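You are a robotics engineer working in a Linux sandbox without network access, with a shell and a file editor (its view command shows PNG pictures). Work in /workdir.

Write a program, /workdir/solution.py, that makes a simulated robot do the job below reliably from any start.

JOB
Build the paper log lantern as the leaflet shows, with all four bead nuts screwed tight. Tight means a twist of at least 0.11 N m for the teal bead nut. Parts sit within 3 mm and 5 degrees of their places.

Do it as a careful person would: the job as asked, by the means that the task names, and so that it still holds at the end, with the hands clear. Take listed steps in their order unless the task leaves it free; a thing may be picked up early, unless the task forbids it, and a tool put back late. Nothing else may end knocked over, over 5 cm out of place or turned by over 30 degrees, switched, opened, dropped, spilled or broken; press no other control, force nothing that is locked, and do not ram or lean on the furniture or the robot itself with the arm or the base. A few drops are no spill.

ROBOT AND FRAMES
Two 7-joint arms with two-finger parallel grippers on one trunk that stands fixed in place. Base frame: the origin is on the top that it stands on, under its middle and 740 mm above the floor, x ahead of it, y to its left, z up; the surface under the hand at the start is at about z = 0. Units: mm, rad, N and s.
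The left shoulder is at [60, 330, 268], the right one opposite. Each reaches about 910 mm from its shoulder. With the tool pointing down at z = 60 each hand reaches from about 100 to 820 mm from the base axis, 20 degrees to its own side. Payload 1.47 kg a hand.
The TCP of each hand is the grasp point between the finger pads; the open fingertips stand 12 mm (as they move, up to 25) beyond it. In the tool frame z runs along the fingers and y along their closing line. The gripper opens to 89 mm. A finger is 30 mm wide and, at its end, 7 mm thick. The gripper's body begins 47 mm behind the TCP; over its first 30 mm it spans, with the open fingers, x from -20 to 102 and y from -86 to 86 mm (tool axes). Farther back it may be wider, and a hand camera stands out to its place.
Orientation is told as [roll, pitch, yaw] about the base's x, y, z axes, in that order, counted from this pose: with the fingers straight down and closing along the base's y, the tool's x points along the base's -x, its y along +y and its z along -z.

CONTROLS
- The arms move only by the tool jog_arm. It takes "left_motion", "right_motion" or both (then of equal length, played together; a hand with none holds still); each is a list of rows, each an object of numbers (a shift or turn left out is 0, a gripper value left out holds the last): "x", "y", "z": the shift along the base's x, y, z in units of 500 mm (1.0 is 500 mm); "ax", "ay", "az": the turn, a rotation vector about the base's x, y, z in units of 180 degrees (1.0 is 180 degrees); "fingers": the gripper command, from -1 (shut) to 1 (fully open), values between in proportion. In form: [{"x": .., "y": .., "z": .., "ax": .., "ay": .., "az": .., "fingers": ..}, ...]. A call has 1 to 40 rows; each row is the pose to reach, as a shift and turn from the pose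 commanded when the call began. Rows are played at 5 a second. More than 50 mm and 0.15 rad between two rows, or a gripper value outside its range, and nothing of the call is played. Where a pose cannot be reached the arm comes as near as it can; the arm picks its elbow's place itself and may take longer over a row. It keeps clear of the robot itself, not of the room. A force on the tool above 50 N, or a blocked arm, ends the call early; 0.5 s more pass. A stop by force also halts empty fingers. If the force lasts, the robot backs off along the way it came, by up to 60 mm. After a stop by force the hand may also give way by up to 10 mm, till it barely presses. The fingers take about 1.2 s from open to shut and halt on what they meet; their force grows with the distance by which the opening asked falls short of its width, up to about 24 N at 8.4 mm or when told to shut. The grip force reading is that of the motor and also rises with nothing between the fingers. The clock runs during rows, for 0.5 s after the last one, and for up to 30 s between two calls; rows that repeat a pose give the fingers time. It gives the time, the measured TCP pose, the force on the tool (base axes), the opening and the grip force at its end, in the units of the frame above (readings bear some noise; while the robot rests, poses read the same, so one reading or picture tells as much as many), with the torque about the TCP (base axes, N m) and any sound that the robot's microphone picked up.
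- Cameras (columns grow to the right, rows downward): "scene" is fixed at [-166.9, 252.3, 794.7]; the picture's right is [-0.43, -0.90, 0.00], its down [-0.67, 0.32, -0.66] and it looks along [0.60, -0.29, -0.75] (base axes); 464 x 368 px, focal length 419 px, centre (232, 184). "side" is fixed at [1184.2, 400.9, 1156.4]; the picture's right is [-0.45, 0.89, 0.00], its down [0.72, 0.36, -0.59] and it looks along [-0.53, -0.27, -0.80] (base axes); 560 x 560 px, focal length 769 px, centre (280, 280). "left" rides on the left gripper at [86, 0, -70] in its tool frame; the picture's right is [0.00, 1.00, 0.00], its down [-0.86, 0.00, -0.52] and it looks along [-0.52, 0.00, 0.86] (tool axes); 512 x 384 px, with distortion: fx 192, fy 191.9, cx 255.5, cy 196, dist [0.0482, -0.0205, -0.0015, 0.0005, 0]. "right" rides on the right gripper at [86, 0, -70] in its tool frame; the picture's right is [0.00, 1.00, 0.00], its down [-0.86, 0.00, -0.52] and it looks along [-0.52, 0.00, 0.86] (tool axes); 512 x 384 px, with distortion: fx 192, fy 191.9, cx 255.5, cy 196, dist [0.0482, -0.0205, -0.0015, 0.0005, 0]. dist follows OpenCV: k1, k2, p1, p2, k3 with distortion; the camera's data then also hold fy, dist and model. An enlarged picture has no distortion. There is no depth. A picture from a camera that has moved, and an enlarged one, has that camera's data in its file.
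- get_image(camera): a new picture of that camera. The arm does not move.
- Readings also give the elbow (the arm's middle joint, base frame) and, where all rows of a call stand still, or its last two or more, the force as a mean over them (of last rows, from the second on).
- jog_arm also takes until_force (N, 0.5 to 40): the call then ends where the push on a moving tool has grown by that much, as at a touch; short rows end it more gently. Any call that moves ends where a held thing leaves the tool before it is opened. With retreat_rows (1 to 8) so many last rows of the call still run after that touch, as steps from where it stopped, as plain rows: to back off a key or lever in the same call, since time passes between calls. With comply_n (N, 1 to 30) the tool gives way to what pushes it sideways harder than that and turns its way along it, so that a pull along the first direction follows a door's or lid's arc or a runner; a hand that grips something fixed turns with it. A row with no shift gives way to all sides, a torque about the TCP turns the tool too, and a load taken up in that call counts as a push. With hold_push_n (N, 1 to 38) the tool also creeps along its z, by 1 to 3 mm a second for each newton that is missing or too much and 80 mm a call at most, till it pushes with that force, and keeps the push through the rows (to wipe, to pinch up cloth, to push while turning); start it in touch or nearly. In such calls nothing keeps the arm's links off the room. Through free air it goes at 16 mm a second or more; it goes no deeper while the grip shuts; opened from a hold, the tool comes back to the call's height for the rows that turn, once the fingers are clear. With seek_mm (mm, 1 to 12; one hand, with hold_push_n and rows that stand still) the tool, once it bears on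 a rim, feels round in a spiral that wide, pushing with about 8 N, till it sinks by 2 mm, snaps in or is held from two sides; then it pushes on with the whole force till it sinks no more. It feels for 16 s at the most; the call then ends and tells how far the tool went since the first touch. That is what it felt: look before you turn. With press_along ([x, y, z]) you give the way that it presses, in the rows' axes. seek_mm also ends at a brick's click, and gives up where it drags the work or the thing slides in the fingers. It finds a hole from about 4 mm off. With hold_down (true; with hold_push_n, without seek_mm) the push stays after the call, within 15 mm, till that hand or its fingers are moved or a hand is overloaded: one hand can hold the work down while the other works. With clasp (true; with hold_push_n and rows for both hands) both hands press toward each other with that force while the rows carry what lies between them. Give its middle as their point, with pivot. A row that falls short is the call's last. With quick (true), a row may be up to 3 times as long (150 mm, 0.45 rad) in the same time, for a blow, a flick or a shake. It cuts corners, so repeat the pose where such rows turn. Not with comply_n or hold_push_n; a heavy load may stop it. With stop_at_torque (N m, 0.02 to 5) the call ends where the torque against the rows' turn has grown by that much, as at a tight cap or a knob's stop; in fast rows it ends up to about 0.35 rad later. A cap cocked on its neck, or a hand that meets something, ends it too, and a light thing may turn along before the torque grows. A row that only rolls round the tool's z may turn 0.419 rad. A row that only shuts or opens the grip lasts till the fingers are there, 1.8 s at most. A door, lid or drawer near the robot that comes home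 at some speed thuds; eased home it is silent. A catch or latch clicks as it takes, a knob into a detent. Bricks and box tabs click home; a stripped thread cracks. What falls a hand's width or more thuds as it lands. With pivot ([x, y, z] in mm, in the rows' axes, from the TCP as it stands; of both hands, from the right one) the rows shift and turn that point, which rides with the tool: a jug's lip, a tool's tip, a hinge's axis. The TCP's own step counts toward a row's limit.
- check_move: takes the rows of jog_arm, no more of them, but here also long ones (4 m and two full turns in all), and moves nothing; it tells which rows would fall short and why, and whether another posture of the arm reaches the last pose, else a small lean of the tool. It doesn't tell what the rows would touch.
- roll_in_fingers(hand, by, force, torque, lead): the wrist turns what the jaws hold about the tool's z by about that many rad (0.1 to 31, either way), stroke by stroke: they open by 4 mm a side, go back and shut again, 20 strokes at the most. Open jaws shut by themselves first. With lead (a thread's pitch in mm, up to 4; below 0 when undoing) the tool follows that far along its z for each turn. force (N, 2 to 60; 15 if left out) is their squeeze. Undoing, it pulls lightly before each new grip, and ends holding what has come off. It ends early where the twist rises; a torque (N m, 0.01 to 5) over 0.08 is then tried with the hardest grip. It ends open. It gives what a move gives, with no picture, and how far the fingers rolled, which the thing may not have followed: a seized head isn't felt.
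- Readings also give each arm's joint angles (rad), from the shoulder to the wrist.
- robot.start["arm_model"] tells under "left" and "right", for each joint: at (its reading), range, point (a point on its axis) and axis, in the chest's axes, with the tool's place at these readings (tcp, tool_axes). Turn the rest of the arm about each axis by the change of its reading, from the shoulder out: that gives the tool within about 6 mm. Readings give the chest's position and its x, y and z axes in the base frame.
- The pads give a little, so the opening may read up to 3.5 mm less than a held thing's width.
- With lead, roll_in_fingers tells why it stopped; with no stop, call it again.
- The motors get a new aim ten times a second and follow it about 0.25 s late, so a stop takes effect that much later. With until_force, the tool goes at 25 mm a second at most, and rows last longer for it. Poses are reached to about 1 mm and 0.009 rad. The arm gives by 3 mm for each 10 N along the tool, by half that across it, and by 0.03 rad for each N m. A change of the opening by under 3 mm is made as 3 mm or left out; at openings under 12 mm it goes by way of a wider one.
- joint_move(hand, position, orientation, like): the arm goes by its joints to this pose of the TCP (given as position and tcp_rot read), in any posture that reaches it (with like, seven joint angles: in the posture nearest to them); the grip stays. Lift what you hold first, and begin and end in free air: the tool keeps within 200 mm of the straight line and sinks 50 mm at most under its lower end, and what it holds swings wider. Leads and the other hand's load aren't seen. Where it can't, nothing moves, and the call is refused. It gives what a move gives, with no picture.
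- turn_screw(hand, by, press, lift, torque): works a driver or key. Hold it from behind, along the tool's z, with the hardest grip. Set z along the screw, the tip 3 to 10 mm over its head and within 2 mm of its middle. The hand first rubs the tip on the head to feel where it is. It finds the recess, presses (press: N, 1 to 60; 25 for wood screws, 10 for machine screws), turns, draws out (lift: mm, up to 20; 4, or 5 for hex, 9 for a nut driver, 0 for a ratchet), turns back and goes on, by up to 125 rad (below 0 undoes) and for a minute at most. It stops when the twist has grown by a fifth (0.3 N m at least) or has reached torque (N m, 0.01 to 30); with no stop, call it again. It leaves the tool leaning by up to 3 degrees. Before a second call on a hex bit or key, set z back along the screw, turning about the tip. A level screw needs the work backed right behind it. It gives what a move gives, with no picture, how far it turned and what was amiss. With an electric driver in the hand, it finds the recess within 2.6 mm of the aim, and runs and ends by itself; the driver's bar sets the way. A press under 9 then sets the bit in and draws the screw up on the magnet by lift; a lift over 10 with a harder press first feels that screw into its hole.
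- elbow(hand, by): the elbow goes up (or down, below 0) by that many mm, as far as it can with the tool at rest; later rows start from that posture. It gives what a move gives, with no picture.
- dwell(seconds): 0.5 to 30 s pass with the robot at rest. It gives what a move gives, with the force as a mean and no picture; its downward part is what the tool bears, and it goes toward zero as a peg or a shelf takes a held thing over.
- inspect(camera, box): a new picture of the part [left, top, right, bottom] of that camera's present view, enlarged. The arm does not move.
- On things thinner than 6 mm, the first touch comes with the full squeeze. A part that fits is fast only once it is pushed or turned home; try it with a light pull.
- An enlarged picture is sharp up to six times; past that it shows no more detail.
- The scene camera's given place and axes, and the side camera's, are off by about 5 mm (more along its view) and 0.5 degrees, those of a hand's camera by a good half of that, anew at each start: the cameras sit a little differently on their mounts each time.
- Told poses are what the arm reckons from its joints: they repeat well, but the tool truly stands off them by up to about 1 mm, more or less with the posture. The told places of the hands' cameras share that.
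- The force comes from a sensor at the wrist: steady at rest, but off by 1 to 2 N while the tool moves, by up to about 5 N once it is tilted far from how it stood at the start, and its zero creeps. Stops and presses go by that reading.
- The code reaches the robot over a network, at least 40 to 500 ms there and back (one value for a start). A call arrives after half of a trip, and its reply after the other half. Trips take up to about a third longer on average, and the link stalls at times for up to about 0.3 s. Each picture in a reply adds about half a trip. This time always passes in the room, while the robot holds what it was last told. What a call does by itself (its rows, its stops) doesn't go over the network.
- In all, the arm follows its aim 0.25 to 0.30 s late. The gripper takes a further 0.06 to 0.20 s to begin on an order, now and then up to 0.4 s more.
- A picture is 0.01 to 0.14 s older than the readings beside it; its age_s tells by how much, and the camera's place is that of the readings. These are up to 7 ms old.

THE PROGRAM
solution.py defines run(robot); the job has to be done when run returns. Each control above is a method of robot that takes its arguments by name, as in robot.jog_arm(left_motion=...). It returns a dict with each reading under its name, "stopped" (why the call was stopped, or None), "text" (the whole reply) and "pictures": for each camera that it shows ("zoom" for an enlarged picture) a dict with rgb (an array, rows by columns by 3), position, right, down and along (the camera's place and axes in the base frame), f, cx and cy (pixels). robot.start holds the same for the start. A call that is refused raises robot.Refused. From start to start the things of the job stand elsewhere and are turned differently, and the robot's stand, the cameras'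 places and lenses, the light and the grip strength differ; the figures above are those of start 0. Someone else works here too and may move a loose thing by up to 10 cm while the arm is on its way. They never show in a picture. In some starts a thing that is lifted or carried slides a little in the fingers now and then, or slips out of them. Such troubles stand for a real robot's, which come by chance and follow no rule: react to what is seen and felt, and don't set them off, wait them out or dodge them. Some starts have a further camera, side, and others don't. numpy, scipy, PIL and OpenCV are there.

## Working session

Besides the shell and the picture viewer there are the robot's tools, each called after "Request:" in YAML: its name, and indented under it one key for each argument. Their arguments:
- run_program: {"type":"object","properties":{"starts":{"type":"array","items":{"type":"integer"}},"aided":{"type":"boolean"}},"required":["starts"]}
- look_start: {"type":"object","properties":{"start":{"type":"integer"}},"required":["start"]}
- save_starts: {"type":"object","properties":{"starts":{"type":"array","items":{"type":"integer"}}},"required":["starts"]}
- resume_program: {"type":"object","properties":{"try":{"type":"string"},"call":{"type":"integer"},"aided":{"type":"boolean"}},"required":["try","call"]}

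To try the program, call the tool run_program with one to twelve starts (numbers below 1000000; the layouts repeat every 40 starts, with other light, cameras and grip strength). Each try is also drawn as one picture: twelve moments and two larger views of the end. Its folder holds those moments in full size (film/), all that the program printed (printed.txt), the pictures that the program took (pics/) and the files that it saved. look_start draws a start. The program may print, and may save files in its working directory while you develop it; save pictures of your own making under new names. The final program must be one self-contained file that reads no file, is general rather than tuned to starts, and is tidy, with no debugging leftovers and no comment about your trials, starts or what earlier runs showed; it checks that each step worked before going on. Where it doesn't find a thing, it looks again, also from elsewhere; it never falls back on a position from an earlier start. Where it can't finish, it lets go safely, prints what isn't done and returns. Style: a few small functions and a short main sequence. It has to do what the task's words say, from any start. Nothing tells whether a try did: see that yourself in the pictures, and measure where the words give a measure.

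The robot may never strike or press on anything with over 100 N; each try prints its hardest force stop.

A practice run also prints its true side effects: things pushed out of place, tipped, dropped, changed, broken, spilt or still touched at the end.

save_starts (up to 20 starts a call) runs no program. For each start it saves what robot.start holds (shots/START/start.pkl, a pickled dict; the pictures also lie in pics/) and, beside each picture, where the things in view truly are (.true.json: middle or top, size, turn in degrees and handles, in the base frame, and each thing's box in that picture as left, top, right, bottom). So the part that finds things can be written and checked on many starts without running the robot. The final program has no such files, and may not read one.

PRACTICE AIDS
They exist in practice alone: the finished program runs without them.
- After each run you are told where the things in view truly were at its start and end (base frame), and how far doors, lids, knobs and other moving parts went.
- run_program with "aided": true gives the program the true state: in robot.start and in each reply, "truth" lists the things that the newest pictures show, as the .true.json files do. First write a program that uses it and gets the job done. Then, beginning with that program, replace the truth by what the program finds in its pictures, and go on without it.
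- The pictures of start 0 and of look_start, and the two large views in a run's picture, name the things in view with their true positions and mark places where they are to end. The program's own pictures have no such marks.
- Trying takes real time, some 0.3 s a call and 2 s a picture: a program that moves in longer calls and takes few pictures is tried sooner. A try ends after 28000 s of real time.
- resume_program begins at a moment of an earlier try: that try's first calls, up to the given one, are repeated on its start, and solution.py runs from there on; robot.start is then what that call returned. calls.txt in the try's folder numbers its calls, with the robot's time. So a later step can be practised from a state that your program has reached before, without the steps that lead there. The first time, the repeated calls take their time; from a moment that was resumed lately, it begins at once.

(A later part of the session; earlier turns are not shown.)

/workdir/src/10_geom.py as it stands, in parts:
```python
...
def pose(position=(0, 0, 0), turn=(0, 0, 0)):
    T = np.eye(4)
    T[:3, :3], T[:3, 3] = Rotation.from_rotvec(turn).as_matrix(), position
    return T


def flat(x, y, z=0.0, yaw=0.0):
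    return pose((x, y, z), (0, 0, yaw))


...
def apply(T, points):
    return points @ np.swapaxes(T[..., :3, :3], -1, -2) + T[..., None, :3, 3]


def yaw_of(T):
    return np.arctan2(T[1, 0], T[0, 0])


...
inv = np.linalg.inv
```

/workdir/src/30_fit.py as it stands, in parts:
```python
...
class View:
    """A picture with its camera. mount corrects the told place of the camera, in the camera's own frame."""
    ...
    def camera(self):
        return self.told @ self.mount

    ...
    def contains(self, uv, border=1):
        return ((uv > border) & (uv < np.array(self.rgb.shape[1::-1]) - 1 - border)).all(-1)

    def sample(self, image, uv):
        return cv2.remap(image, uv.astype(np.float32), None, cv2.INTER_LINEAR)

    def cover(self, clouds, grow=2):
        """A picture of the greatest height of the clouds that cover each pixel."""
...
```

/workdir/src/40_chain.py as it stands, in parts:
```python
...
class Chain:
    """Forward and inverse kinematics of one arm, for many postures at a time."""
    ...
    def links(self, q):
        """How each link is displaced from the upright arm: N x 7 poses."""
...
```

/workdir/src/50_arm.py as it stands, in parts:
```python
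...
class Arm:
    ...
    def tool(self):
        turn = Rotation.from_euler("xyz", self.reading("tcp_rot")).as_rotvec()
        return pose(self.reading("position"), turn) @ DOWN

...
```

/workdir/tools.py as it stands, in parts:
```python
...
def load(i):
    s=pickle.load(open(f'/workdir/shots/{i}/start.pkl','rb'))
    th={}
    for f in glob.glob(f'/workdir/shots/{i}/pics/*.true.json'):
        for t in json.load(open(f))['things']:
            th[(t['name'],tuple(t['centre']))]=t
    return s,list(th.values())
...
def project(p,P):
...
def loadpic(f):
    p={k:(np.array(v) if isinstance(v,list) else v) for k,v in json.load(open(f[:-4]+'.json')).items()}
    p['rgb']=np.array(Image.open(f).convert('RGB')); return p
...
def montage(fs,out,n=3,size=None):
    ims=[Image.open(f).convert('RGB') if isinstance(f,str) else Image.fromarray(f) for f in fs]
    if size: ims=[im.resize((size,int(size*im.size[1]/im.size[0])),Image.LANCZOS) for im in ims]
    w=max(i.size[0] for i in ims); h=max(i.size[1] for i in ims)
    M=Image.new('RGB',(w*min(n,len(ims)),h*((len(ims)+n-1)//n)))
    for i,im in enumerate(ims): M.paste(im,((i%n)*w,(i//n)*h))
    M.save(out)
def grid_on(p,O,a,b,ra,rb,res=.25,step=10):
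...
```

View /workdir/pics/leaflet.png

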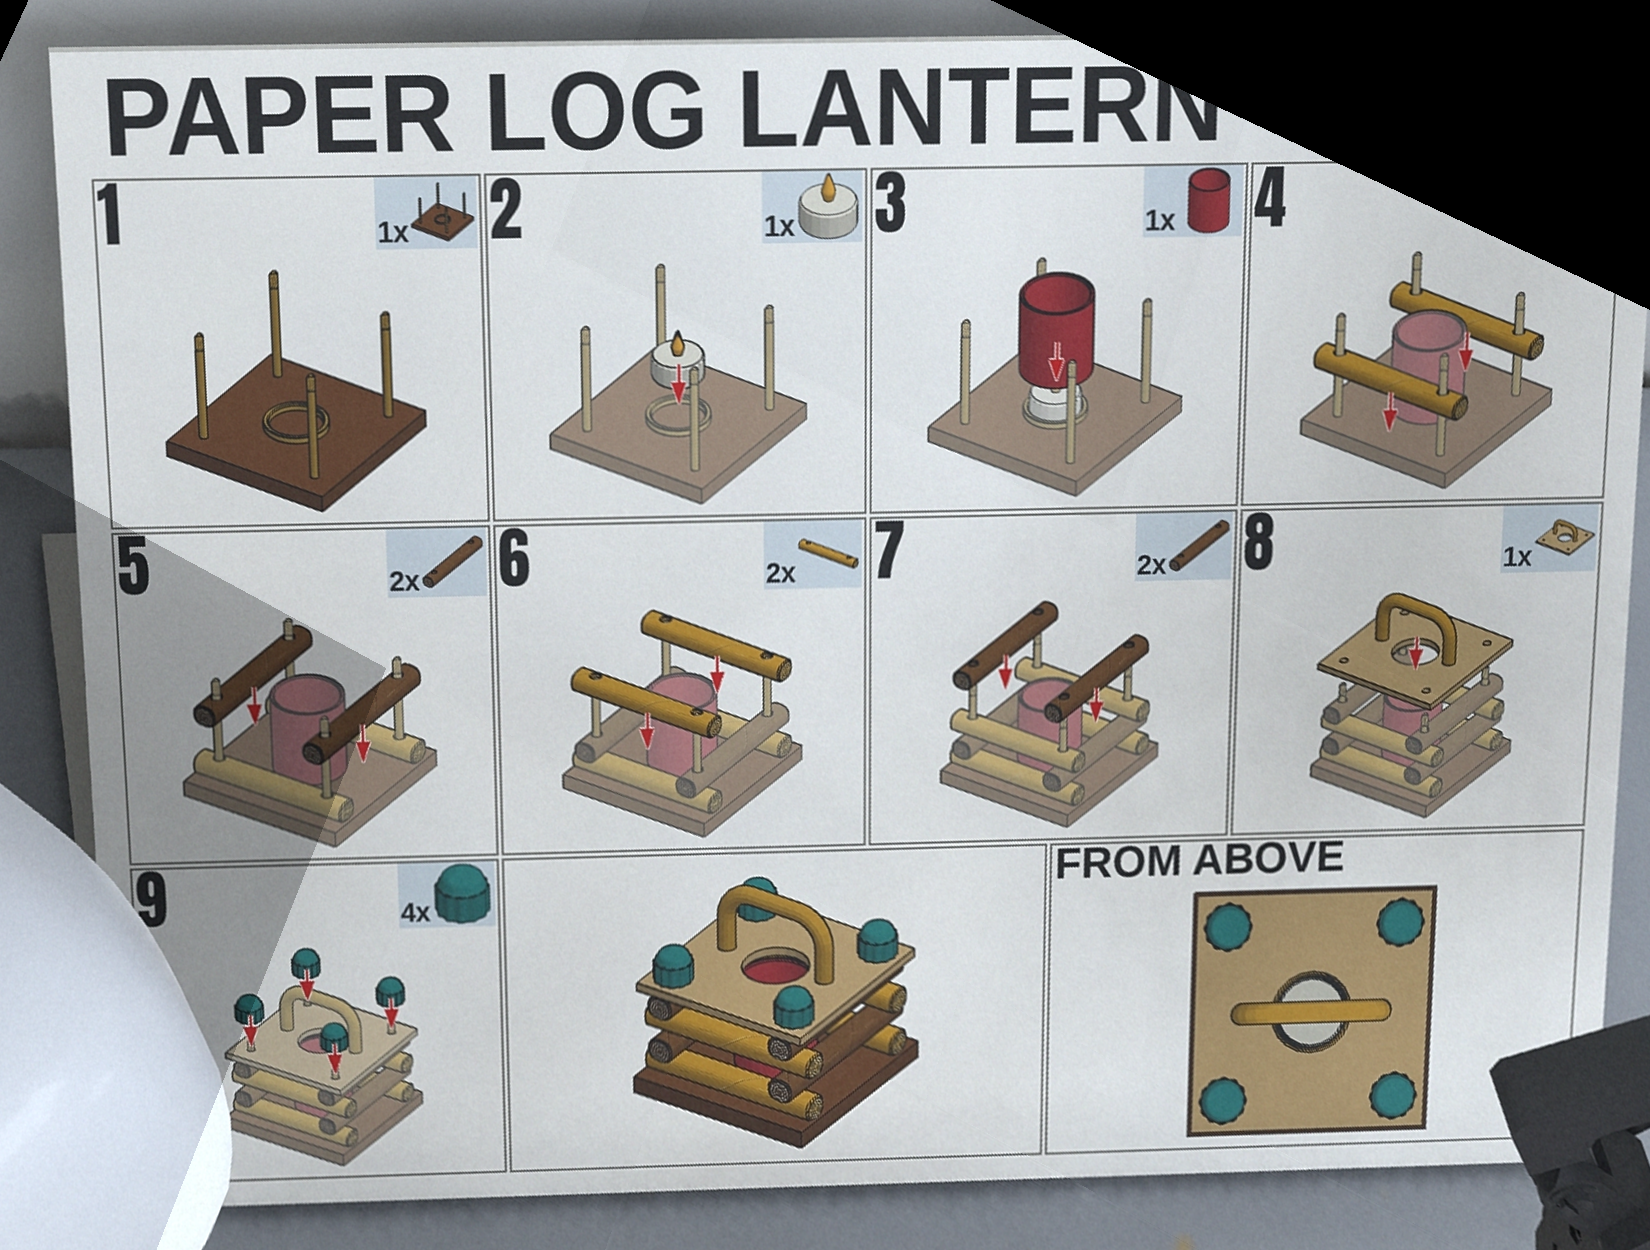

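```bash
cd /workdir && python -c "
from tools import *
ims=[]
for i in (0,1,2,5,7,8):
    s,th=load(i)
    for c in ('scene','side','left','right'):
        ims.append(cv2.resize(s['pictures'][c]['rgb'],(400,300),interpolation=cv2.INTER_AREA))
montage(ims,'pics/m.png',4)
"
```

```text
(no output)
```

View /workdir/pics/m.png

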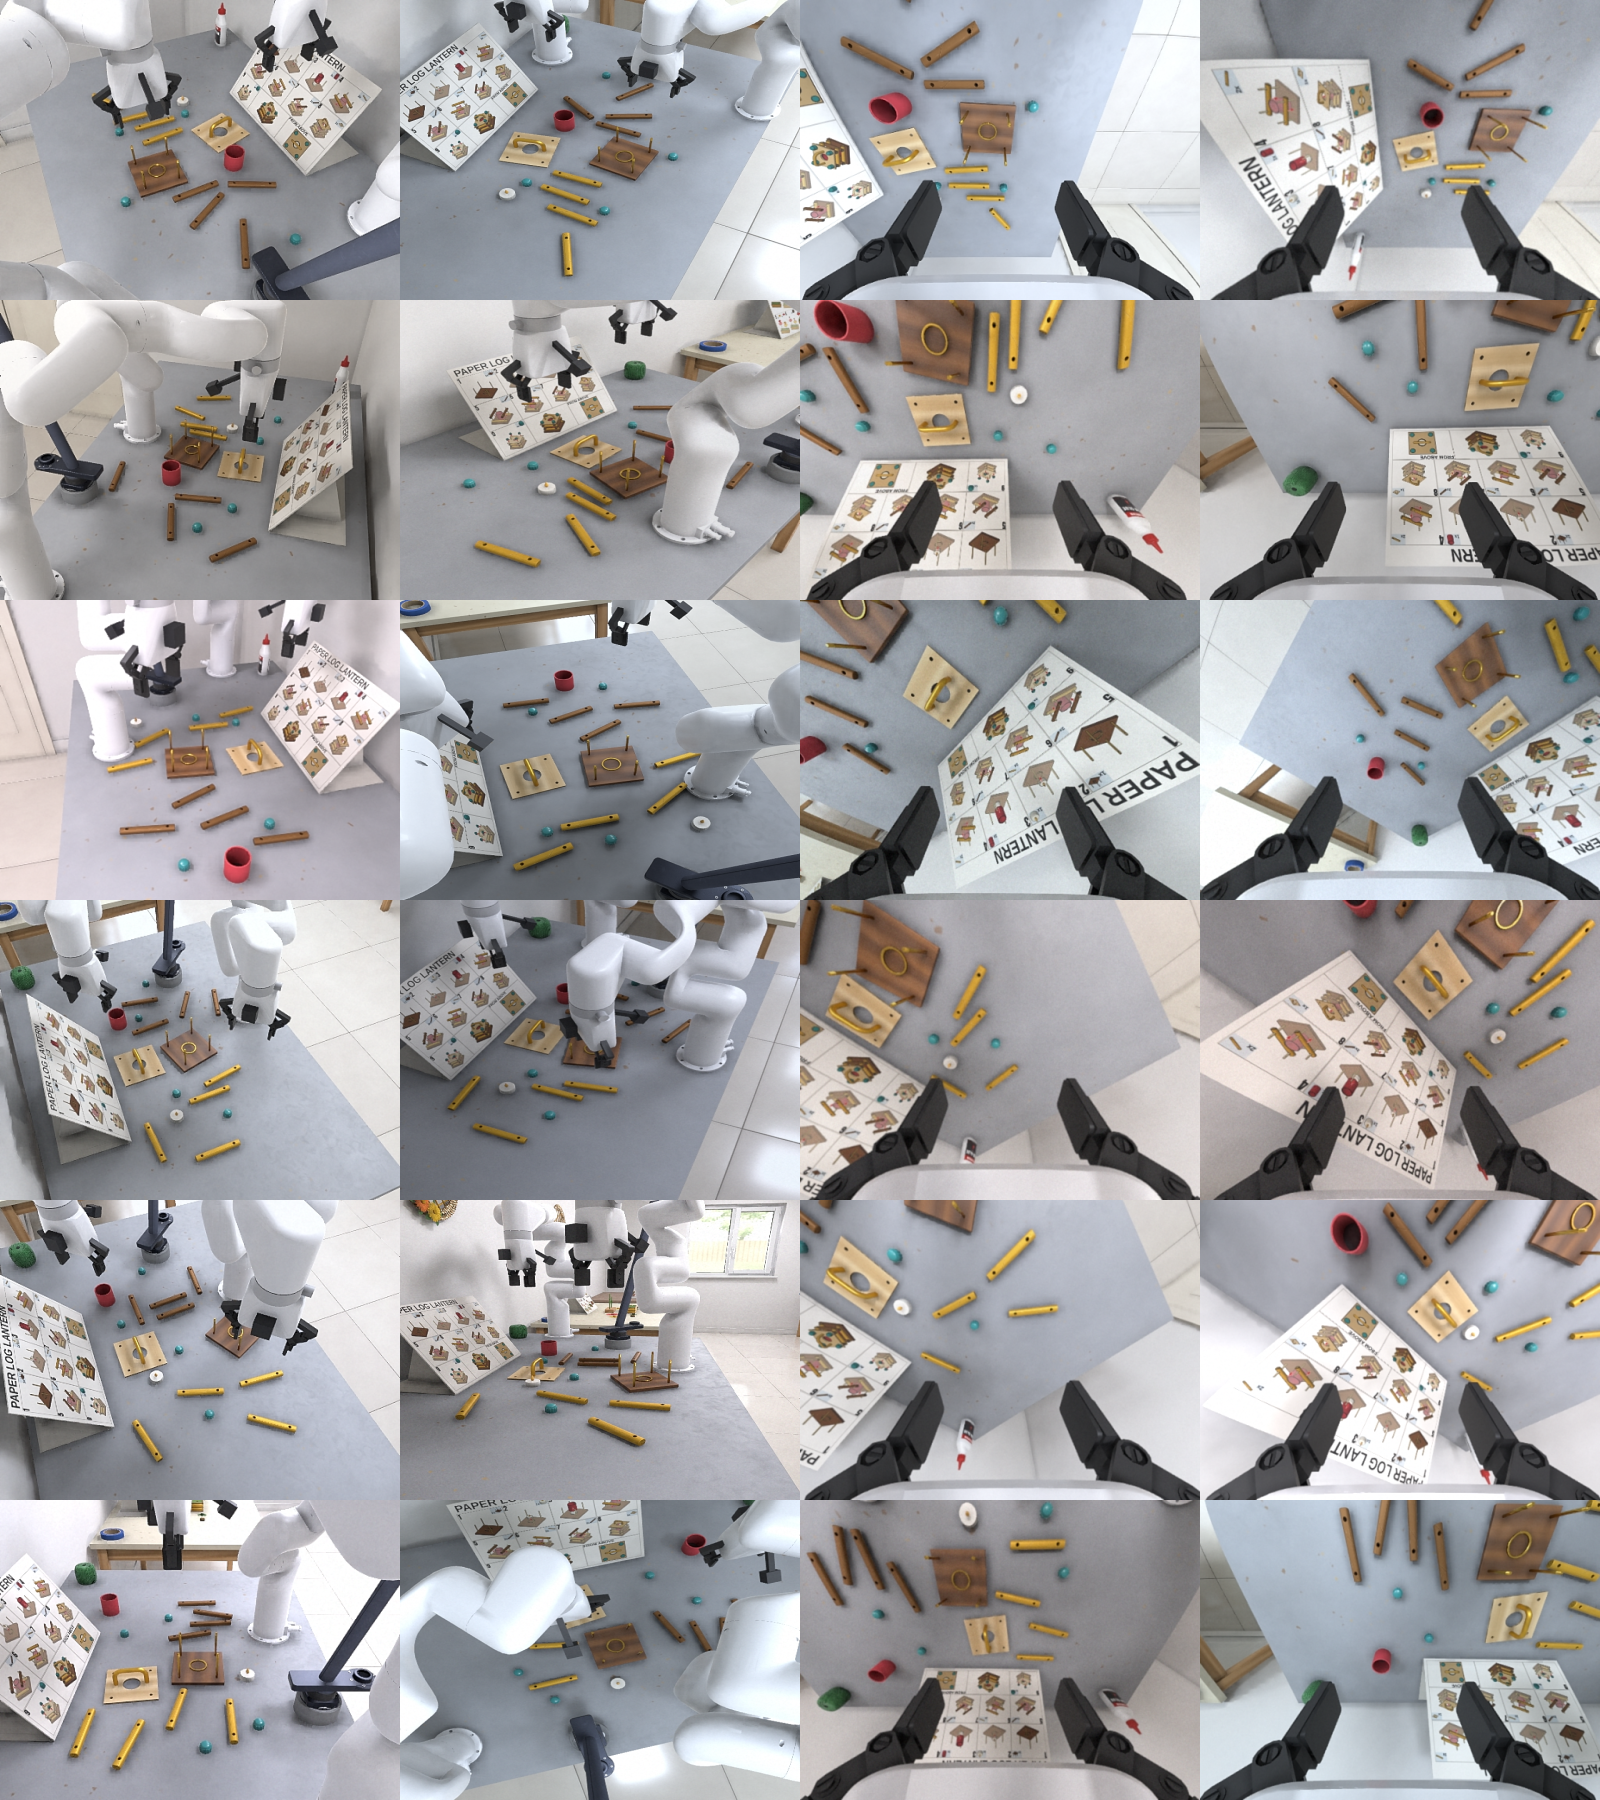

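```bash
cd /workdir && cat > src/20_shapes.py <<'EOF'


# ---------------------------------------------------------------- shapes, as convex point clouds

def ring(radius, z, x=0.0, y=0.0, n=24):
    a = np.arange(n) * 2 * np.pi / n
    return np.stack([x + radius * np.cos(a), y + radius * np.sin(a), np.full(n, float(z))], 1)


def lathe(profile, x=0.0, y=0.0, n=24):
    return np.vstack([ring(radius, z, x, y, n) for radius, z in profile])


def block(xs, ys, zs):
    return np.array([[x, y, z] for x in xs for y in ys for z in zs], float)


def bar(radius, xs, ys, zs):
    """A bar along x with rounded edges, whose middles run through ys and zs."""
    return (block(xs, ys, zs)[:, None] + ring(radius, 0, n=20)[:, [2, 0, 1]]).reshape(-1, 3)


PITCH = 47.0        # from the middle to a rod or a hole
PLATE = 14.0        # thickness of the base
ROD_TOP = 95.0
LOG = 16.0          # height of a log
FRAME = 6.0         # thickness of the top frame
CORNERS = [(PITCH, PITCH), (-PITCH, -PITCH), (-PITCH, PITCH), (PITCH, -PITCH)]
LOG_BODY = np.vstack([bar(6.1, (-62.8, 62.8), (-2.6, 2.6), (6.1, 9.9)), bar(4.9, (-64, 64), (-2.6, 2.6), (6.1, 9.9))])
HANDLE = [bar(5.6, (-26, 26), [0], [52])] + [lathe([(5.6, FRAME), (5.6, 42)], x, n=12) for x in (-38, 38)]
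RODS = [lathe([(2.8, PLATE), (2.8, ROD_TOP - 2), (1.6, ROD_TOP)], x, y, 16) for x, y in CORNERS]

SOLIDS = {
    "base": [np.vstack([block((-66, 66), (-66, 66), (0, PLATE - 1)), block((-65, 65), (-65, 65), [PLATE])])] + RODS,
    "frame": [block((-64, 64), (-64, 64), (0, FRAME))] + HANDLE,
    "shade": [lathe([(27, 0), (27, 59)], n=48)],
    "gold": [LOG_BODY],
    "brown": [LOG_BODY],
    "light": [lathe([(19, 0), (19, 15.7)]), lathe([(2.2, 16), (4.6, 22.7), (0.5, 35)], n=12)],
    "nut": [lathe([(12.6, 0), (12.6, 13), (11.7, 15), (9.9, 18), (6.5, 20.5), (2, 22)])],
}
HOLES = [ring(3.5, LOG - 1, x) for x in (-PITCH, PITCH)]
MARKS = {
    "base": [ring(23.4, PLATE + 3)],
    "frame": [ring(3.7, FRAME, x, y) for x, y in CORNERS] + [ring(22, FRAME)],
    "shade": [ring(23.9, 59, n=48)],
    "gold": HOLES,
    "brown": HOLES,
    "light": [],
    "nut": [],
}


def tip_depth(opening):
    """How far the fingertips stand beyond the TCP."""
    return np.sqrt(55.0 ** 2 - (opening / 2 - 8.5) ** 2) - 30.0


def finger_boxes(opening):
    """Pad, backing, knuckle and link of both fingers, as x, y and z spans in the tool frame."""
    y, tip = opening / 2, tip_depth(opening)
    one = [((-16, 16), (y, y + 7), (tip - 39, tip)),
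           ((-8, 8), (y, y + 14), (tip - 45, tip - 8)),
           ((-14, 14), (y + 2, y + 19), (tip - 72, tip - 39)),
           ((-8, 8), (y + 15, y + 36), (tip - 80, tip - 48)),
           ((-8, 8), (y + 25, y + 48), (tip - 100, tip - 58))]
    return one + [(xs, (-ys[1], -ys[0]), zs) for xs, ys, zs in one]


PALM = ((-21, 30), (-52, 52), (-75, -47))
EOF
cat >> tools.py <<'EOF'
KIND={"lantern base":"base","battery tea light":"light","red card shade":"shade","gold paper log":"gold","brown paper log":"brown","lantern top frame":"frame","teal bead nut":"nut"}
EOF
cat > colstat.py <<'EOF'
from tools import *; from dbg import *
g=src('10','20','30'); globals().update(g)
probe={'base':block((-58,-32,32,58),(-32,0,32),[14]),'frame':block((-55,-20,20,55),(-35,35),[6]),'shade':block((-12,0,12),(-12,0,12),[30]),'gold':block((-35,-20,0,20,35),(-3,3),[8]),'brown':block((-35,-20,0,20,35),(-3,3),[8]),'light':ring(11,15,n=8),'nut':block((-4,4),(-4,4),(8,12))}
S={k:[] for k in probe}; TB=[]
for i in range(40):
    s,th=load(i)
    for c,p in s['pictures'].items():
        v=View(p); im=np.log(v.rgb.astype(np.float32)+8)
        uv=v.project(block(np.arange(100,700,8),np.arange(-250,250,8),[0])); uv=uv[v.contains(uv)]
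        tab=np.median(v.sample(im,uv[None])[0],0); TB.append(tab)
        for t in th:
            k=KIND[t['name']]; T=flat(*t['centre'][:2],0,np.radians(t['yaw']))
            uv=v.project(apply(T,probe[k]))
            if c in('left','right') and v.contains(uv).all() and (uv[:,1]<220).all():
                d=np.median(v.sample(im,uv[None])[0],0)-tab
                S[k].append((d[0]-d[1],d[1]-d[2],d.max()))
TB=np.array(TB); print(np.percentile(np.c_[TB[:,0]-TB[:,1],TB[:,1]-TB[:,2],np.exp(TB[:,1])],[2,20,50,80,98],axis=0).round(2))
for k,a in S.items(): print(k,len(a),np.percentile(a,[3,20,50,80,97],axis=0).T.round(2).tolist())
EOF
python colstat.py
```

```text
[[-5.0000e-02 -6.0000e-02  1.1466e+02]
 [-1.0000e-02 -3.0000e-02  1.3802e+02]
 [ 1.0000e-02 -1.0000e-02  1.5420e+02]
 [ 3.0000e-02  0.0000e+00  1.6771e+02]
 [ 8.0000e-02  3.0000e-02  1.8801e+02]]
base 60 [[0.16, 0.22, 0.26, 0.29, 0.31], [0.11, 0.16, 0.22, 0.25, 0.31], [-0.29, -0.23, -0.18, -0.13, -0.07]]
frame 79 [[0.09, 0.13, 0.15, 0.15, 0.17], [0.23, 0.26, 0.28, 0.29, 0.31], [0.11, 0.15, 0.2, 0.25, 0.3]]
shade 39 [[0.35, 0.45, 0.92, 1.02, 1.1], [-0.16, -0.12, -0.07, -0.04, 0.01], [-1.48, -1.36, -0.72, -0.07, 0.2]]
gold 103 [[0.15, 0.18, 0.21, 0.23, 0.24], [0.67, 0.77, 0.83, 0.88, 0.93], [-0.03, 0.16, 0.25, 0.32, 0.39]]
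brown 146 [[0.18, 0.27, 0.3, 0.31, 0.32], [0.23, 0.34, 0.38, 0.41, 0.43], [-0.42, -0.26, -0.16, -0.06, 0.04]]
light 44 [[-0.05, -0.01, 0.01, 0.02, 0.04], [0.0, 0.02, 0.03, 0.04, 0.06], [0.24, 0.31, 0.38, 0.41, 0.5]]
nut 159 [[-0.71, -0.66, -0.62, -0.56, -0.41], [-0.05, -0.03, -0.01, -0.0, 0.01], [-0.34, -0.18, -0.08, 0.01, 0.11]]
```

```bash
cd /workdir && python -c "
from tools import *
s,th=load(0)
print(s['arm_model']['right'])
ims=[]
ims=[]
for f in ('shots/0/pics/000_scene.png','shots/0/pics/000_side.png','shots/0/pics/000_right.png'):
    p=loadpic(f)
    O=np.array([450,-270,0.]); a=np.array([-1,-0.0094,0]); b=np.array([0,-140,271.]); b/=np.linalg.norm(b)
    ims.append(grid_on(p,O,a,-b,(-240,240),(-330,30),res=.6,step=50))
montage(ims,'pics/m.png',2)
"
```

```text
{'at': [0.36809, -0.54803, 0.06248, 2.15234, 0.03264, 1.53641, -2.72149], 'range': [[-3.05433, 3.05433], [-2.02458, 2.05949], [-3.05433, 3.05433], [-0.05236, 3.15905], [-3.05433, 3.05433], [-1.65806, 3.10669], [-3.05433, 3.05433]], 'point': [[60.0, -330.0, 0.0], [60.0, -330.0, 0.0], [-82.4, -384.9, 250.1], [-41.9, -365.8, 277.4], [272.1, -222.7, 343.1], [272.1, -222.7, 343.1], [341.4, -191.7, 246.1]], 'axis': [[0.0, 0.0, 1.0], [-0.3598, 0.933, 0.0], [-0.4861, -0.1874, 0.8536], [-0.4088, 0.9121, -0.0325], [0.9125, 0.4077, -0.0344], [-0.408, 0.913, 0.0001], [-0.0001, 0.0001, -1.0]], 'slides': [False, False, False, False, False, False, False], 'tcp': [341.4, -191.7, 96.3], 'tool_axes': [[-1.0, -0.0001, 0.0001], [-0.0001, 1.0, 0.0001], [-0.0001, 0.0001, -1.0]]}
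```

View /workdir/pics/m.png

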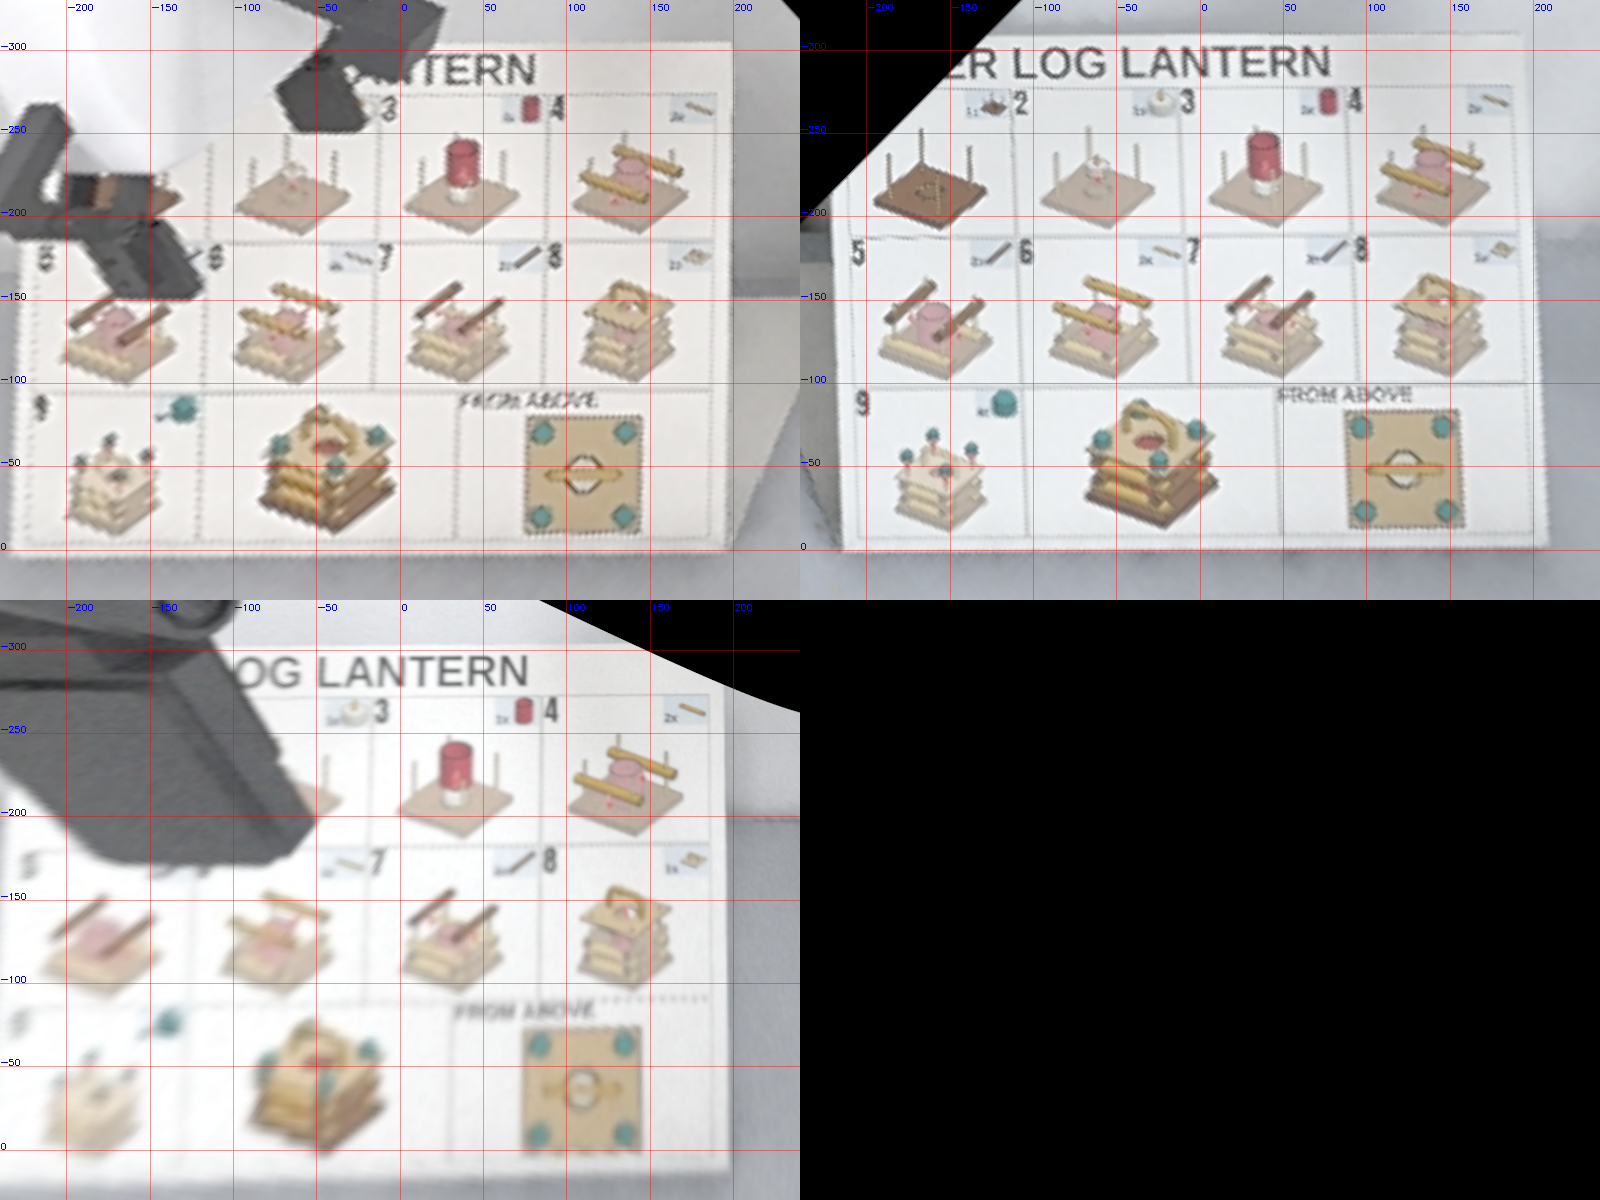

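```bash
cd /workdir && cat > src/45_body.py <<'EOF'


# ---------------------------------------------------------------- keeping clear: the robot as balls, things as boxes

ARM_BALLS = np.array([      # link, middle (upright right arm, from its shoulder) and radius
    (0, 0, -10, 0, 54), (1, 0, 35, 0, 52), (1, 0, 70, 0, 52), (1, 0, 85, 60, 42), (1, 0, 60, 120, 47),
    (1, 0, 10, 160, 52), (1, 0, 0, 200, 48), (2, 10, 0, 240, 50), (2, 52, 20, 293, 50), (3, 52, -50, 293, 50),
    (3, 20, -65, 340, 44), (3, -25, -20, 385, 48), (3, -25, 0, 420, 46), (4, -25, 0, 470, 46),
    (4, -25, -35, 515, 36), (4, -25, -70, 560, 30), (4, -25, -85, 600, 28), (4, -25, -62, 635, 44),
    (5, -25, 10, 635, 46), (5, -60, 10, 650, 46), (5, -101, 0, 650, 44), (5, -101, 0, 690, 44)], float)
HAND_BALLS = np.array(      # middle (tool frame) and radius
    [(5, y, z, 29) for y in (-28, 0, 28) for z in (-72, -105)] +
    [(0, -15, -140, 42), (0, 15, -140, 42), (0, 0, -170, 42), (-42, 0, -90, 20), (-42, 0, -112, 20),
     (94, 0, -84, 26), (68, 0, -103, 18), (44, 0, -118, 18)], float)


def fill(spans, radius):
    """Balls that fill a box."""
    lines = [np.linspace(low + radius, high - radius, max(1, round((high - low) / radius / 1.8)))
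             for low, high in spans]
    middles = block(*lines)
    return np.c_[middles, np.full(len(middles), radius * 1.1)]


def hand_balls(opening):
    fingers = [fill(spans, min(high - low for low, high in spans) / 2) for spans in finger_boxes(opening)]
    return np.vstack(fingers + [HAND_BALLS])


def carried(T, balls):
    middles = apply(T, balls[:, :3])
    return np.concatenate([middles, np.broadcast_to(balls[:, 3:], middles.shape[:-1] + (1,))], -1)


def arm_balls(chain, q):
    upright = ARM_BALLS[:, 1:4] * (1, -np.sign(chain.shoulder[1]), 1) + chain.shoulder
    middles = apply(chain.links(q)[:, ARM_BALLS[:, 0].astype(int)], upright[:, None])[:, :, 0]
    return np.concatenate([middles, np.broadcast_to(ARM_BALLS[:, 4:], middles.shape[:-1] + (1,))], -1)


def post(start, end, radius):
    """A row of balls."""
    middles = np.linspace(start, end, int(np.linalg.norm(np.subtract(end, start)) / radius) + 2)
    return np.c_[middles, np.full(len(middles), radius)]


def box(T, spans, rounding=0.0):
    """An obstacle: the inverse pose of its middle, its half sizes and the radius of its upright edges."""
    return inv(T @ pose(np.mean(spans, 1))), np.ptp(spans, axis=1) / 2, rounding


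def drum(T, radius, low, high):
    return box(T, ((-radius, radius), (-radius, radius), (low, high)), radius)


def bulk(kind, T):
    """The obstacles that a part makes."""
    if kind == "base":
        return [box(T, ((-66, 66), (-66, 66), (0, PLATE)))] + [drum(T @ flat(*xy), 3, 0, ROD_TOP) for xy in CORNERS]
    if kind == "frame":
        return [box(T, ((-64, 64), (-64, 64), (0, FRAME))), box(T, ((-44, 44), (-6, 6), (0, 58)), 6)]
    if kind in ("gold", "brown"):
        return [box(T, ((-64, 64), (-9, 9), (0, LOG)))]
    return [drum(T, piece[:, 0].max(), 0, piece[:, 2].max()) for piece in SOLIDS[kind]]


def leaflet_bulk(T):
    """The leaflet, the wall behind it and what may stand along the wall."""
    return [box(T @ pose(turn=(-LEAN, 0, 0)), ((-225, 225), (-8, 60), (0, 320))),
            box(T, ((-225, 225), (120, 220), (0, 285))),
            box(T, ((-2000, 2000), (205, 2000), (0, 2000))),
            box(T, ((-2000, -400), (60, 220), (0, 200))), box(T, ((400, 2000), (60, 220), (0, 100)))]


MAST = [drum(flat(-5, 0), 50, 0, 90), box(flat(0, 0), ((-107, 72), (-27, 27), (88, 108)), 25),
        drum(pose((-8, 0, 100), (0, -0.25, 0)), 20, 0, 900)]
MAST_BALLS = np.vstack([post((-5, 0, 20), (-5, 0, 60), 52), post((-80, 0, 98), (50, 0, 98), 28),
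                        post((-8, 0, 100), (-160, 0, 700), 22)])


def clearance(balls, boxes):
    """The least gap between a set of balls and the boxes, for each set."""
    least = np.full(balls.shape[:-1], 999.0)
    for into, half, rounding in boxes:
        out = np.abs(balls[..., :3] @ into[:3, :3].T + into[:3, 3]) - half + (rounding, rounding, 0)
        level = np.hypot(np.maximum(out[..., 0], 0), np.maximum(out[..., 1], 0)) - rounding + \
            np.minimum(out[..., :2].max(-1), 0)
        gap = np.hypot(np.maximum(level, 0), np.maximum(out[..., 2], 0)) + np.minimum(np.maximum(level, out[..., 2]), 0)
        least = np.minimum(least, gap)
    return (least - balls[..., 3]).min(-1)


def ball_clearance(balls, others):
    between = np.linalg.norm(balls[..., None, :3] - others[:, :3], axis=-1)
    return (between - balls[..., 3:] - others[:, 3]).min((-1, -2))
EOF
cat > src/35_spot.py <<'EOF'


# ---------------------------------------------------------------- spotting things by colour and size

COLOURS = {     # log of red over green, of green over blue, and of the brightness, all against the table
    "table": (0, 0, -0.1), "black": (0, 0, -1.6), "light": (0.01, 0.03, 0.42), "base": (0.26, 0.22, -0.2),
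    "brown": (0.3, 0.38, -0.2), "frame": (0.15, 0.28, 0.2), "gold": (0.21, 0.8, 0.15), "shade": (0.7, -0.07, -0.5),
    "nut": (-0.55, -0.01, -0.1)}
FOOTPRINTS = {  # height at which to look, half length, half width, rounding, number of turns to try
    "base": (9, 66, 66, 0, 12), "frame": (4, 64, 64, 0, 12), "shade": (30, 27, 27, 27, 1),
    "gold": (8, 64, 9, 0, 24), "brown": (8, 64, 9, 0, 24), "light": (9, 19, 19, 19, 1), "nut": (10, 13, 13, 13, 1)}
LEAN = 0.477    # of the leaflet
PANELS = {42: (-153, -30, 125), 122: (-153, -51, 51, 153), 210: (-153, -51, 51, 153)}    # its pictures, row by row


class Chart:
    """A square of the table, on which views are laid out as if seen from above."""

    def __init__(self, middle, half, step):
        self.step, line = step, np.arange(-half, half + 1, step)
        self.xy = np.stack(np.meshgrid(middle[0] + line, middle[1] + line), -1)

    def colours(self, view, z):
        """The colour of each cell against the table's, and whether the view shows the cell."""
        points = np.dstack([self.xy, np.full(self.xy.shape[:2], z)])
        uv = view.project(points)
        seen = view.contains(uv) & (view.sample(view.cover(view.hiding), uv) <= -99)
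        seen &= (points - view.camera[:3, 3]) @ view.camera[:3, 2] > 20
        logs = np.log(view.sample(view.rgb, uv).astype(np.float32) + 8)
        colour = np.dstack([logs[..., 0] - logs[..., 1], logs[..., 1] - logs[..., 2], logs.max(2)])
        plain = seen & (np.abs(colour[..., :2]).max(2) < 0.14) & (colour[..., 2] > 4.1)
        if plain.sum() < 50:
            return colour, seen & False
        colour -= np.median(colour[plain], 0)
        weight, size = (plain & (np.abs(colour[..., 2]) < 0.3)).astype(np.float32), (int(130 / self.step),) * 2
        colour[..., 2] -= cv2.blur(colour[..., 2] * weight, size) / (cv2.blur(weight, size) + 0.05)
        return colour, seen

    def stencil(self, half, yaw):
        """The coordinates, in a frame turned by yaw, of the cells round a cell."""
        line = np.arange(-(half // self.step), half // self.step + 1) * self.step
        x, y = np.meshgrid(line, line)
        return x * np.cos(yaw) + y * np.sin(yaw), y * np.cos(yaw) - x * np.sin(yaw)


def average(image, mask):
    return cv2.filter2D(image.astype(np.float32), -1, mask / np.float32(mask.sum()), borderType=cv2.BORDER_CONSTANT)


def spot(view, kind, chart, least=0.5):
    """The places, with their scores, where a view shows the colour and size of a kind of part."""
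    z, length, width, rounding, turns = FOOTPRINTS[kind]
    colour, seen = chart.colours(view, z)
    misses = (((colour[:, :, None] - np.float32(list(COLOURS.values()))) * np.float32((1, 1, 0.45))) ** 2).sum(3)
    alike = {"base": ("base", "brown"), "brown": ("base", "brown"), "frame": ("frame", "gold")}.get(kind, (kind,))
    mine = seen & np.isin(misses.argmin(2), [list(COLOURS).index(name) for name in alike])
    yaws, scores = np.arange(turns) * np.pi / 24, []
    for yaw in yaws:
        x, y = chart.stencil(np.hypot(length, width) + 20, yaw)
        x, y = np.abs(x) - length + rounding, np.abs(y) - width + rounding
        out = np.hypot(np.maximum(x, 0), np.maximum(y, 0)) + np.minimum(np.maximum(x, y), 0) - rounding
        band = (out > 4) & (out < 14)
        scores.append(average(mine, out < -1.5) - average(mine + 0.4 * ~seen, band) * (0.5 if kind == "shade" else 1))
    scores = np.array([cv2.GaussianBlur(score, (0, 0), 2 / chart.step) for score in scores])
    best, found = scores.max(0), []
    while best.max() > least and len(found) < 8:
        cell = np.unravel_index(best.argmax(), best.shape)
        found.append((flat(*chart.xy[cell], 0, yaws[scores[:, cell[0], cell[1]].argmax()]), best[cell]))
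        local = np.abs((chart.xy - chart.xy[cell]) @ found[-1][0][:2, :2])
        best[(local[..., 0] < length + width) & (local[..., 1] < 2 * width + 6)] = 0
    return found


def spot_leaflet(views, chart):
    """The pose of the middle of the leaflet's lower edge (y to the back) that best fits its rows of pictures."""
    yaws = np.arange(72) * np.pi / 36
    scores = np.zeros((len(yaws),) + chart.xy.shape[:2])
    for row, columns in PANELS.items():
        ink, paper = 0, 0
        for view in views:
            colour, seen = chart.colours(view, row * np.cos(LEAN))
            warmth = colour[..., 0] + colour[..., 1]
            ink = ink + seen * np.clip((warmth - 0.08) / 0.08, -1, 1)
            paper = paper + seen * np.minimum(warmth > 0.08, 1) * -1.0
        for k, yaw in enumerate(yaws):
            x, y = chart.stencil(250, yaw)
            off, on_row = np.abs(x[..., None] - columns).min(2), np.abs(y - row * np.sin(LEAN)) < 7
            scores[k] += average(ink, on_row & (off < 22)) + 2 * average(paper, on_row & (off > 38) & (np.abs(x) < 225))
            scores[k] += average(0 * ink, on_row)
    k, row, column = np.unravel_index(scores.argmax(), scores.shape)
    return flat(*chart.xy[row, column], 0, yaws[k]), scores.max()
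EOF
cat > dettest.py <<'EOF'
from tools import *; from dbg import *
import time,sys
g=src('10','20','30','35','40','45'); globals().update(g)
def views_of(s,cams=('left','right','scene','side')):
    balls=[MAST_BALLS]; hands={}
    for n in('left','right'):
        ch=Chain(s['arm_model'][n],np.array(s['chest position'])); q=np.array([s[n+'_joint angles']])
        balls+=[arm_balls(ch,q)[0],post(ch.shoulder*(1,1,0)+(0,0,20),ch.shoulder,58)]
        hands[n]=ch.tool(q)[0]
    out=[]
    octa=np.vstack([ring(1,0,n=8),ring(.7,.7,n=6),ring(.7,-.7,n=6),[(0,0,1),(0,0,-1)]])*1.1
    for c in cams:
        v=View(s['pictures'][c]); b=list(balls)
        for n in hands:
            if n==c: v.hiding+=[apply(hands[n],block(*sp)) for sp in finger_boxes(88.7)+[PALM]]
            else: b.append(carried(hands[n],hand_balls(88.7)))
        for x in np.vstack(b):
            if (x[:3]-v.camera[:3,3])@v.camera[:3,2]>x[3]*1.3: v.hiding.append(x[:3]+octa*x[3])
        out.append(v)
    return out
if __name__=='__main__':
    L={}
    for i in range(40):
        s,th=load(i); t0=time.time()
        r=[spot_leaflet(views_of(s,c),Chart((350,0),700,8)) for c in (('left','right','scene','side'),('left','right','scene'),('left','right'))]
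        L[i]=r[0][0]
        print(i,[(T[:2,3].round().tolist(),round(np.degrees(yaw_of(T))),round(sc,1)) for T,sc in r],round(time.time()-t0,1))
    pickle.dump(L,open('leaf.pkl','wb'))
EOF
python dettest.py | sed 's/np.float64//g'
```

```text
0 [([466.0, -268.0], 180, (6.8)), ([466.0, -260.0], 180, (5.0)), ([466.0, -260.0], 180, (2.3))] 3.9
1 [([522.0, 204.0], -90, (8.8)), ([522.0, 204.0], -90, (6.8)), ([530.0, 196.0], -90, (4.8))] 3.9
2 [([506.0, -52.0], -45, (6.3)), ([506.0, -52.0], -45, (7.2)), ([498.0, -52.0], -45, (4.5))] 3.9
3 [([418.0, -244.0], 180, (5.2)), ([410.0, -236.0], -175, (3.1)), ([426.0, -244.0], 180, (2.0))] 3.9
4 [([426.0, -228.0], -175, (5.2)), ([434.0, -244.0], -175, (5.4)), ([426.0, -236.0], -175, (3.7))] 3.8
5 [([514.0, 44.0], -140, (7.2)), ([506.0, 36.0], -135, (5.3)), ([514.0, 36.0], -135, (3.9))] 3.9
6 [([530.0, -252.0], 180, (9.1)), ([522.0, -252.0], 180, (6.6)), ([522.0, -252.0], 180, (4.4))] 3.9
7 [([498.0, 52.0], -135, (7.6)), ([498.0, 52.0], -135, (5.3)), ([498.0, 52.0], -135, (4.3))] 3.8
8 [([562.0, -116.0], -90, (7.1)), ([562.0, -116.0], -90, (6.8)), ([570.0, -116.0], -90, (5.0))] 3.8
9 [([506.0, 36.0], -130, (6.8)), ([506.0, 36.0], -130, (4.7)), ([506.0, 52.0], -135, (4.3))] 3.7
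10 [([442.0, -260.0], 180, (7.8)), ([434.0, -268.0], 180, (5.0)), ([442.0, -268.0], 180, (3.1))] 3.8
11 [([514.0, -92.0], -90, (7.0)), ([514.0, -92.0], -90, (6.2)), ([522.0, -92.0], -90, (4.7))] 3.9
12 [([410.0, -276.0], 180, (8.5)), ([410.0, -276.0], 180, (5.7)), ([402.0, -268.0], 180, (3.7))] 3.8
13 [([442.0, -276.0], 180, (9.2)), ([442.0, -276.0], 180, (6.5)), ([442.0, -268.0], 180, (3.8))] 3.7
14 [([466.0, -260.0], 180, (8.1)), ([466.0, -260.0], 180, (5.7)), ([466.0, -268.0], 180, (3.2))] 3.9
15 [([450.0, -268.0], 180, (7.6)), ([442.0, -268.0], -175, (5.4)), ([450.0, -260.0], 180, (3.4))] 3.9
16 [([442.0, -268.0], -175, (7.2)), ([450.0, -260.0], -175, (5.2)), ([442.0, -260.0], -175, (2.9))] 4.0
17 [([410.0, -268.0], 180, (8.3)), ([410.0, -268.0], 180, (6.0)), ([410.0, -260.0], 180, (3.9))] 4.1
18 [([530.0, 100.0], -135, (6.2)), ([530.0, 100.0], -135, (5.4)), ([522.0, 100.0], -135, (3.7))] 4.1
19 [([458.0, -244.0], 180, (7.8)), ([450.0, -252.0], -175, (5.5)), ([458.0, -244.0], 180, (2.9))] 4.4
20 [([434.0, -260.0], 180, (7.7)), ([442.0, -260.0], 180, (5.4)), ([434.0, -268.0], 180, (4.0))] 4.2
21 [([506.0, -4.0], -135, (9.4)), ([506.0, -4.0], -135, (6.8)), ([506.0, -4.0], -135, (4.3))] 3.7
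22 [([490.0, -260.0], 180, (8.3)), ([490.0, -260.0], 180, (5.4)), ([490.0, -260.0], 180, (3.1))] 3.7
23 [([546.0, 236.0], -85, (6.7)), ([546.0, 236.0], -85, (5.6)), ([546.0, 236.0], -85, (4.3))] 3.7
24 [([450.0, -260.0], 180, (8.5)), ([442.0, -260.0], 180, (6.2)), ([442.0, -260.0], 180, (4.0))] 4.0
25 [([450.0, -260.0], 180, (7.9)), ([450.0, -260.0], 180, (5.5)), ([450.0, -260.0], 180, (2.9))] 4.0
26 [([538.0, 220.0], -90, (9.4)), ([538.0, 220.0], -90, (7.4)), ([538.0, 220.0], -90, (5.2))] 4.1
27 [([434.0, -260.0], 180, (7.8)), ([434.0, -260.0], 180, (5.8)), ([434.0, -260.0], 180, (3.1))] 3.8
28 [([498.0, -260.0], 180, (7.5)), ([498.0, -260.0], 180, (5.3)), ([506.0, -260.0], 175, (3.1))] 3.8
29 [([522.0, -276.0], 180, (6.6)), ([522.0, -276.0], 180, (5.2)), ([514.0, -260.0], 180, (2.7))] 3.9
30 [([378.0, -236.0], 180, (8.7)), ([378.0, -236.0], 180, (6.1)), ([386.0, -236.0], 180, (3.9))] 3.9
31 [([554.0, -52.0], -90, (7.3)), ([554.0, -52.0], -90, (6.4)), ([562.0, -52.0], -90, (4.3))] 4.0
32 [([482.0, -260.0], 180, (7.1)), ([474.0, -268.0], 180, (5.1)), ([474.0, -260.0], 180, (2.7))] 4.1
33 [([530.0, 92.0], -135, (7.8)), ([530.0, 76.0], -130, (6.5)), ([530.0, 84.0], -135, (3.9))] 4.4
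34 [([450.0, -268.0], 180, (6.6)), ([442.0, -276.0], 180, (5.1)), ([442.0, -268.0], 180, (2.8))] 4.2
35 [([450.0, -260.0], 180, (7.1)), ([450.0, -260.0], 180, (5.5)), ([450.0, -260.0], 180, (3.1))] 4.2
36 [([466.0, -260.0], 180, (6.9)), ([458.0, -260.0], 180, (4.8)), ([466.0, -260.0], 180, (2.8))] 4.1
37 [([554.0, 156.0], -90, (8.8)), ([554.0, 156.0], -90, (6.6)), ([554.0, 156.0], -90, (4.3))] 4.5
38 [([466.0, -28.0], -45, (5.5)), ([466.0, -28.0], -45, (4.2)), ([474.0, -36.0], -40, (2.8))] 5.1
39 [([426.0, -260.0], 180, (7.2)), ([434.0, -260.0], 180, (4.9)), ([426.0, -260.0], 180, (3.0))] 5.5
```

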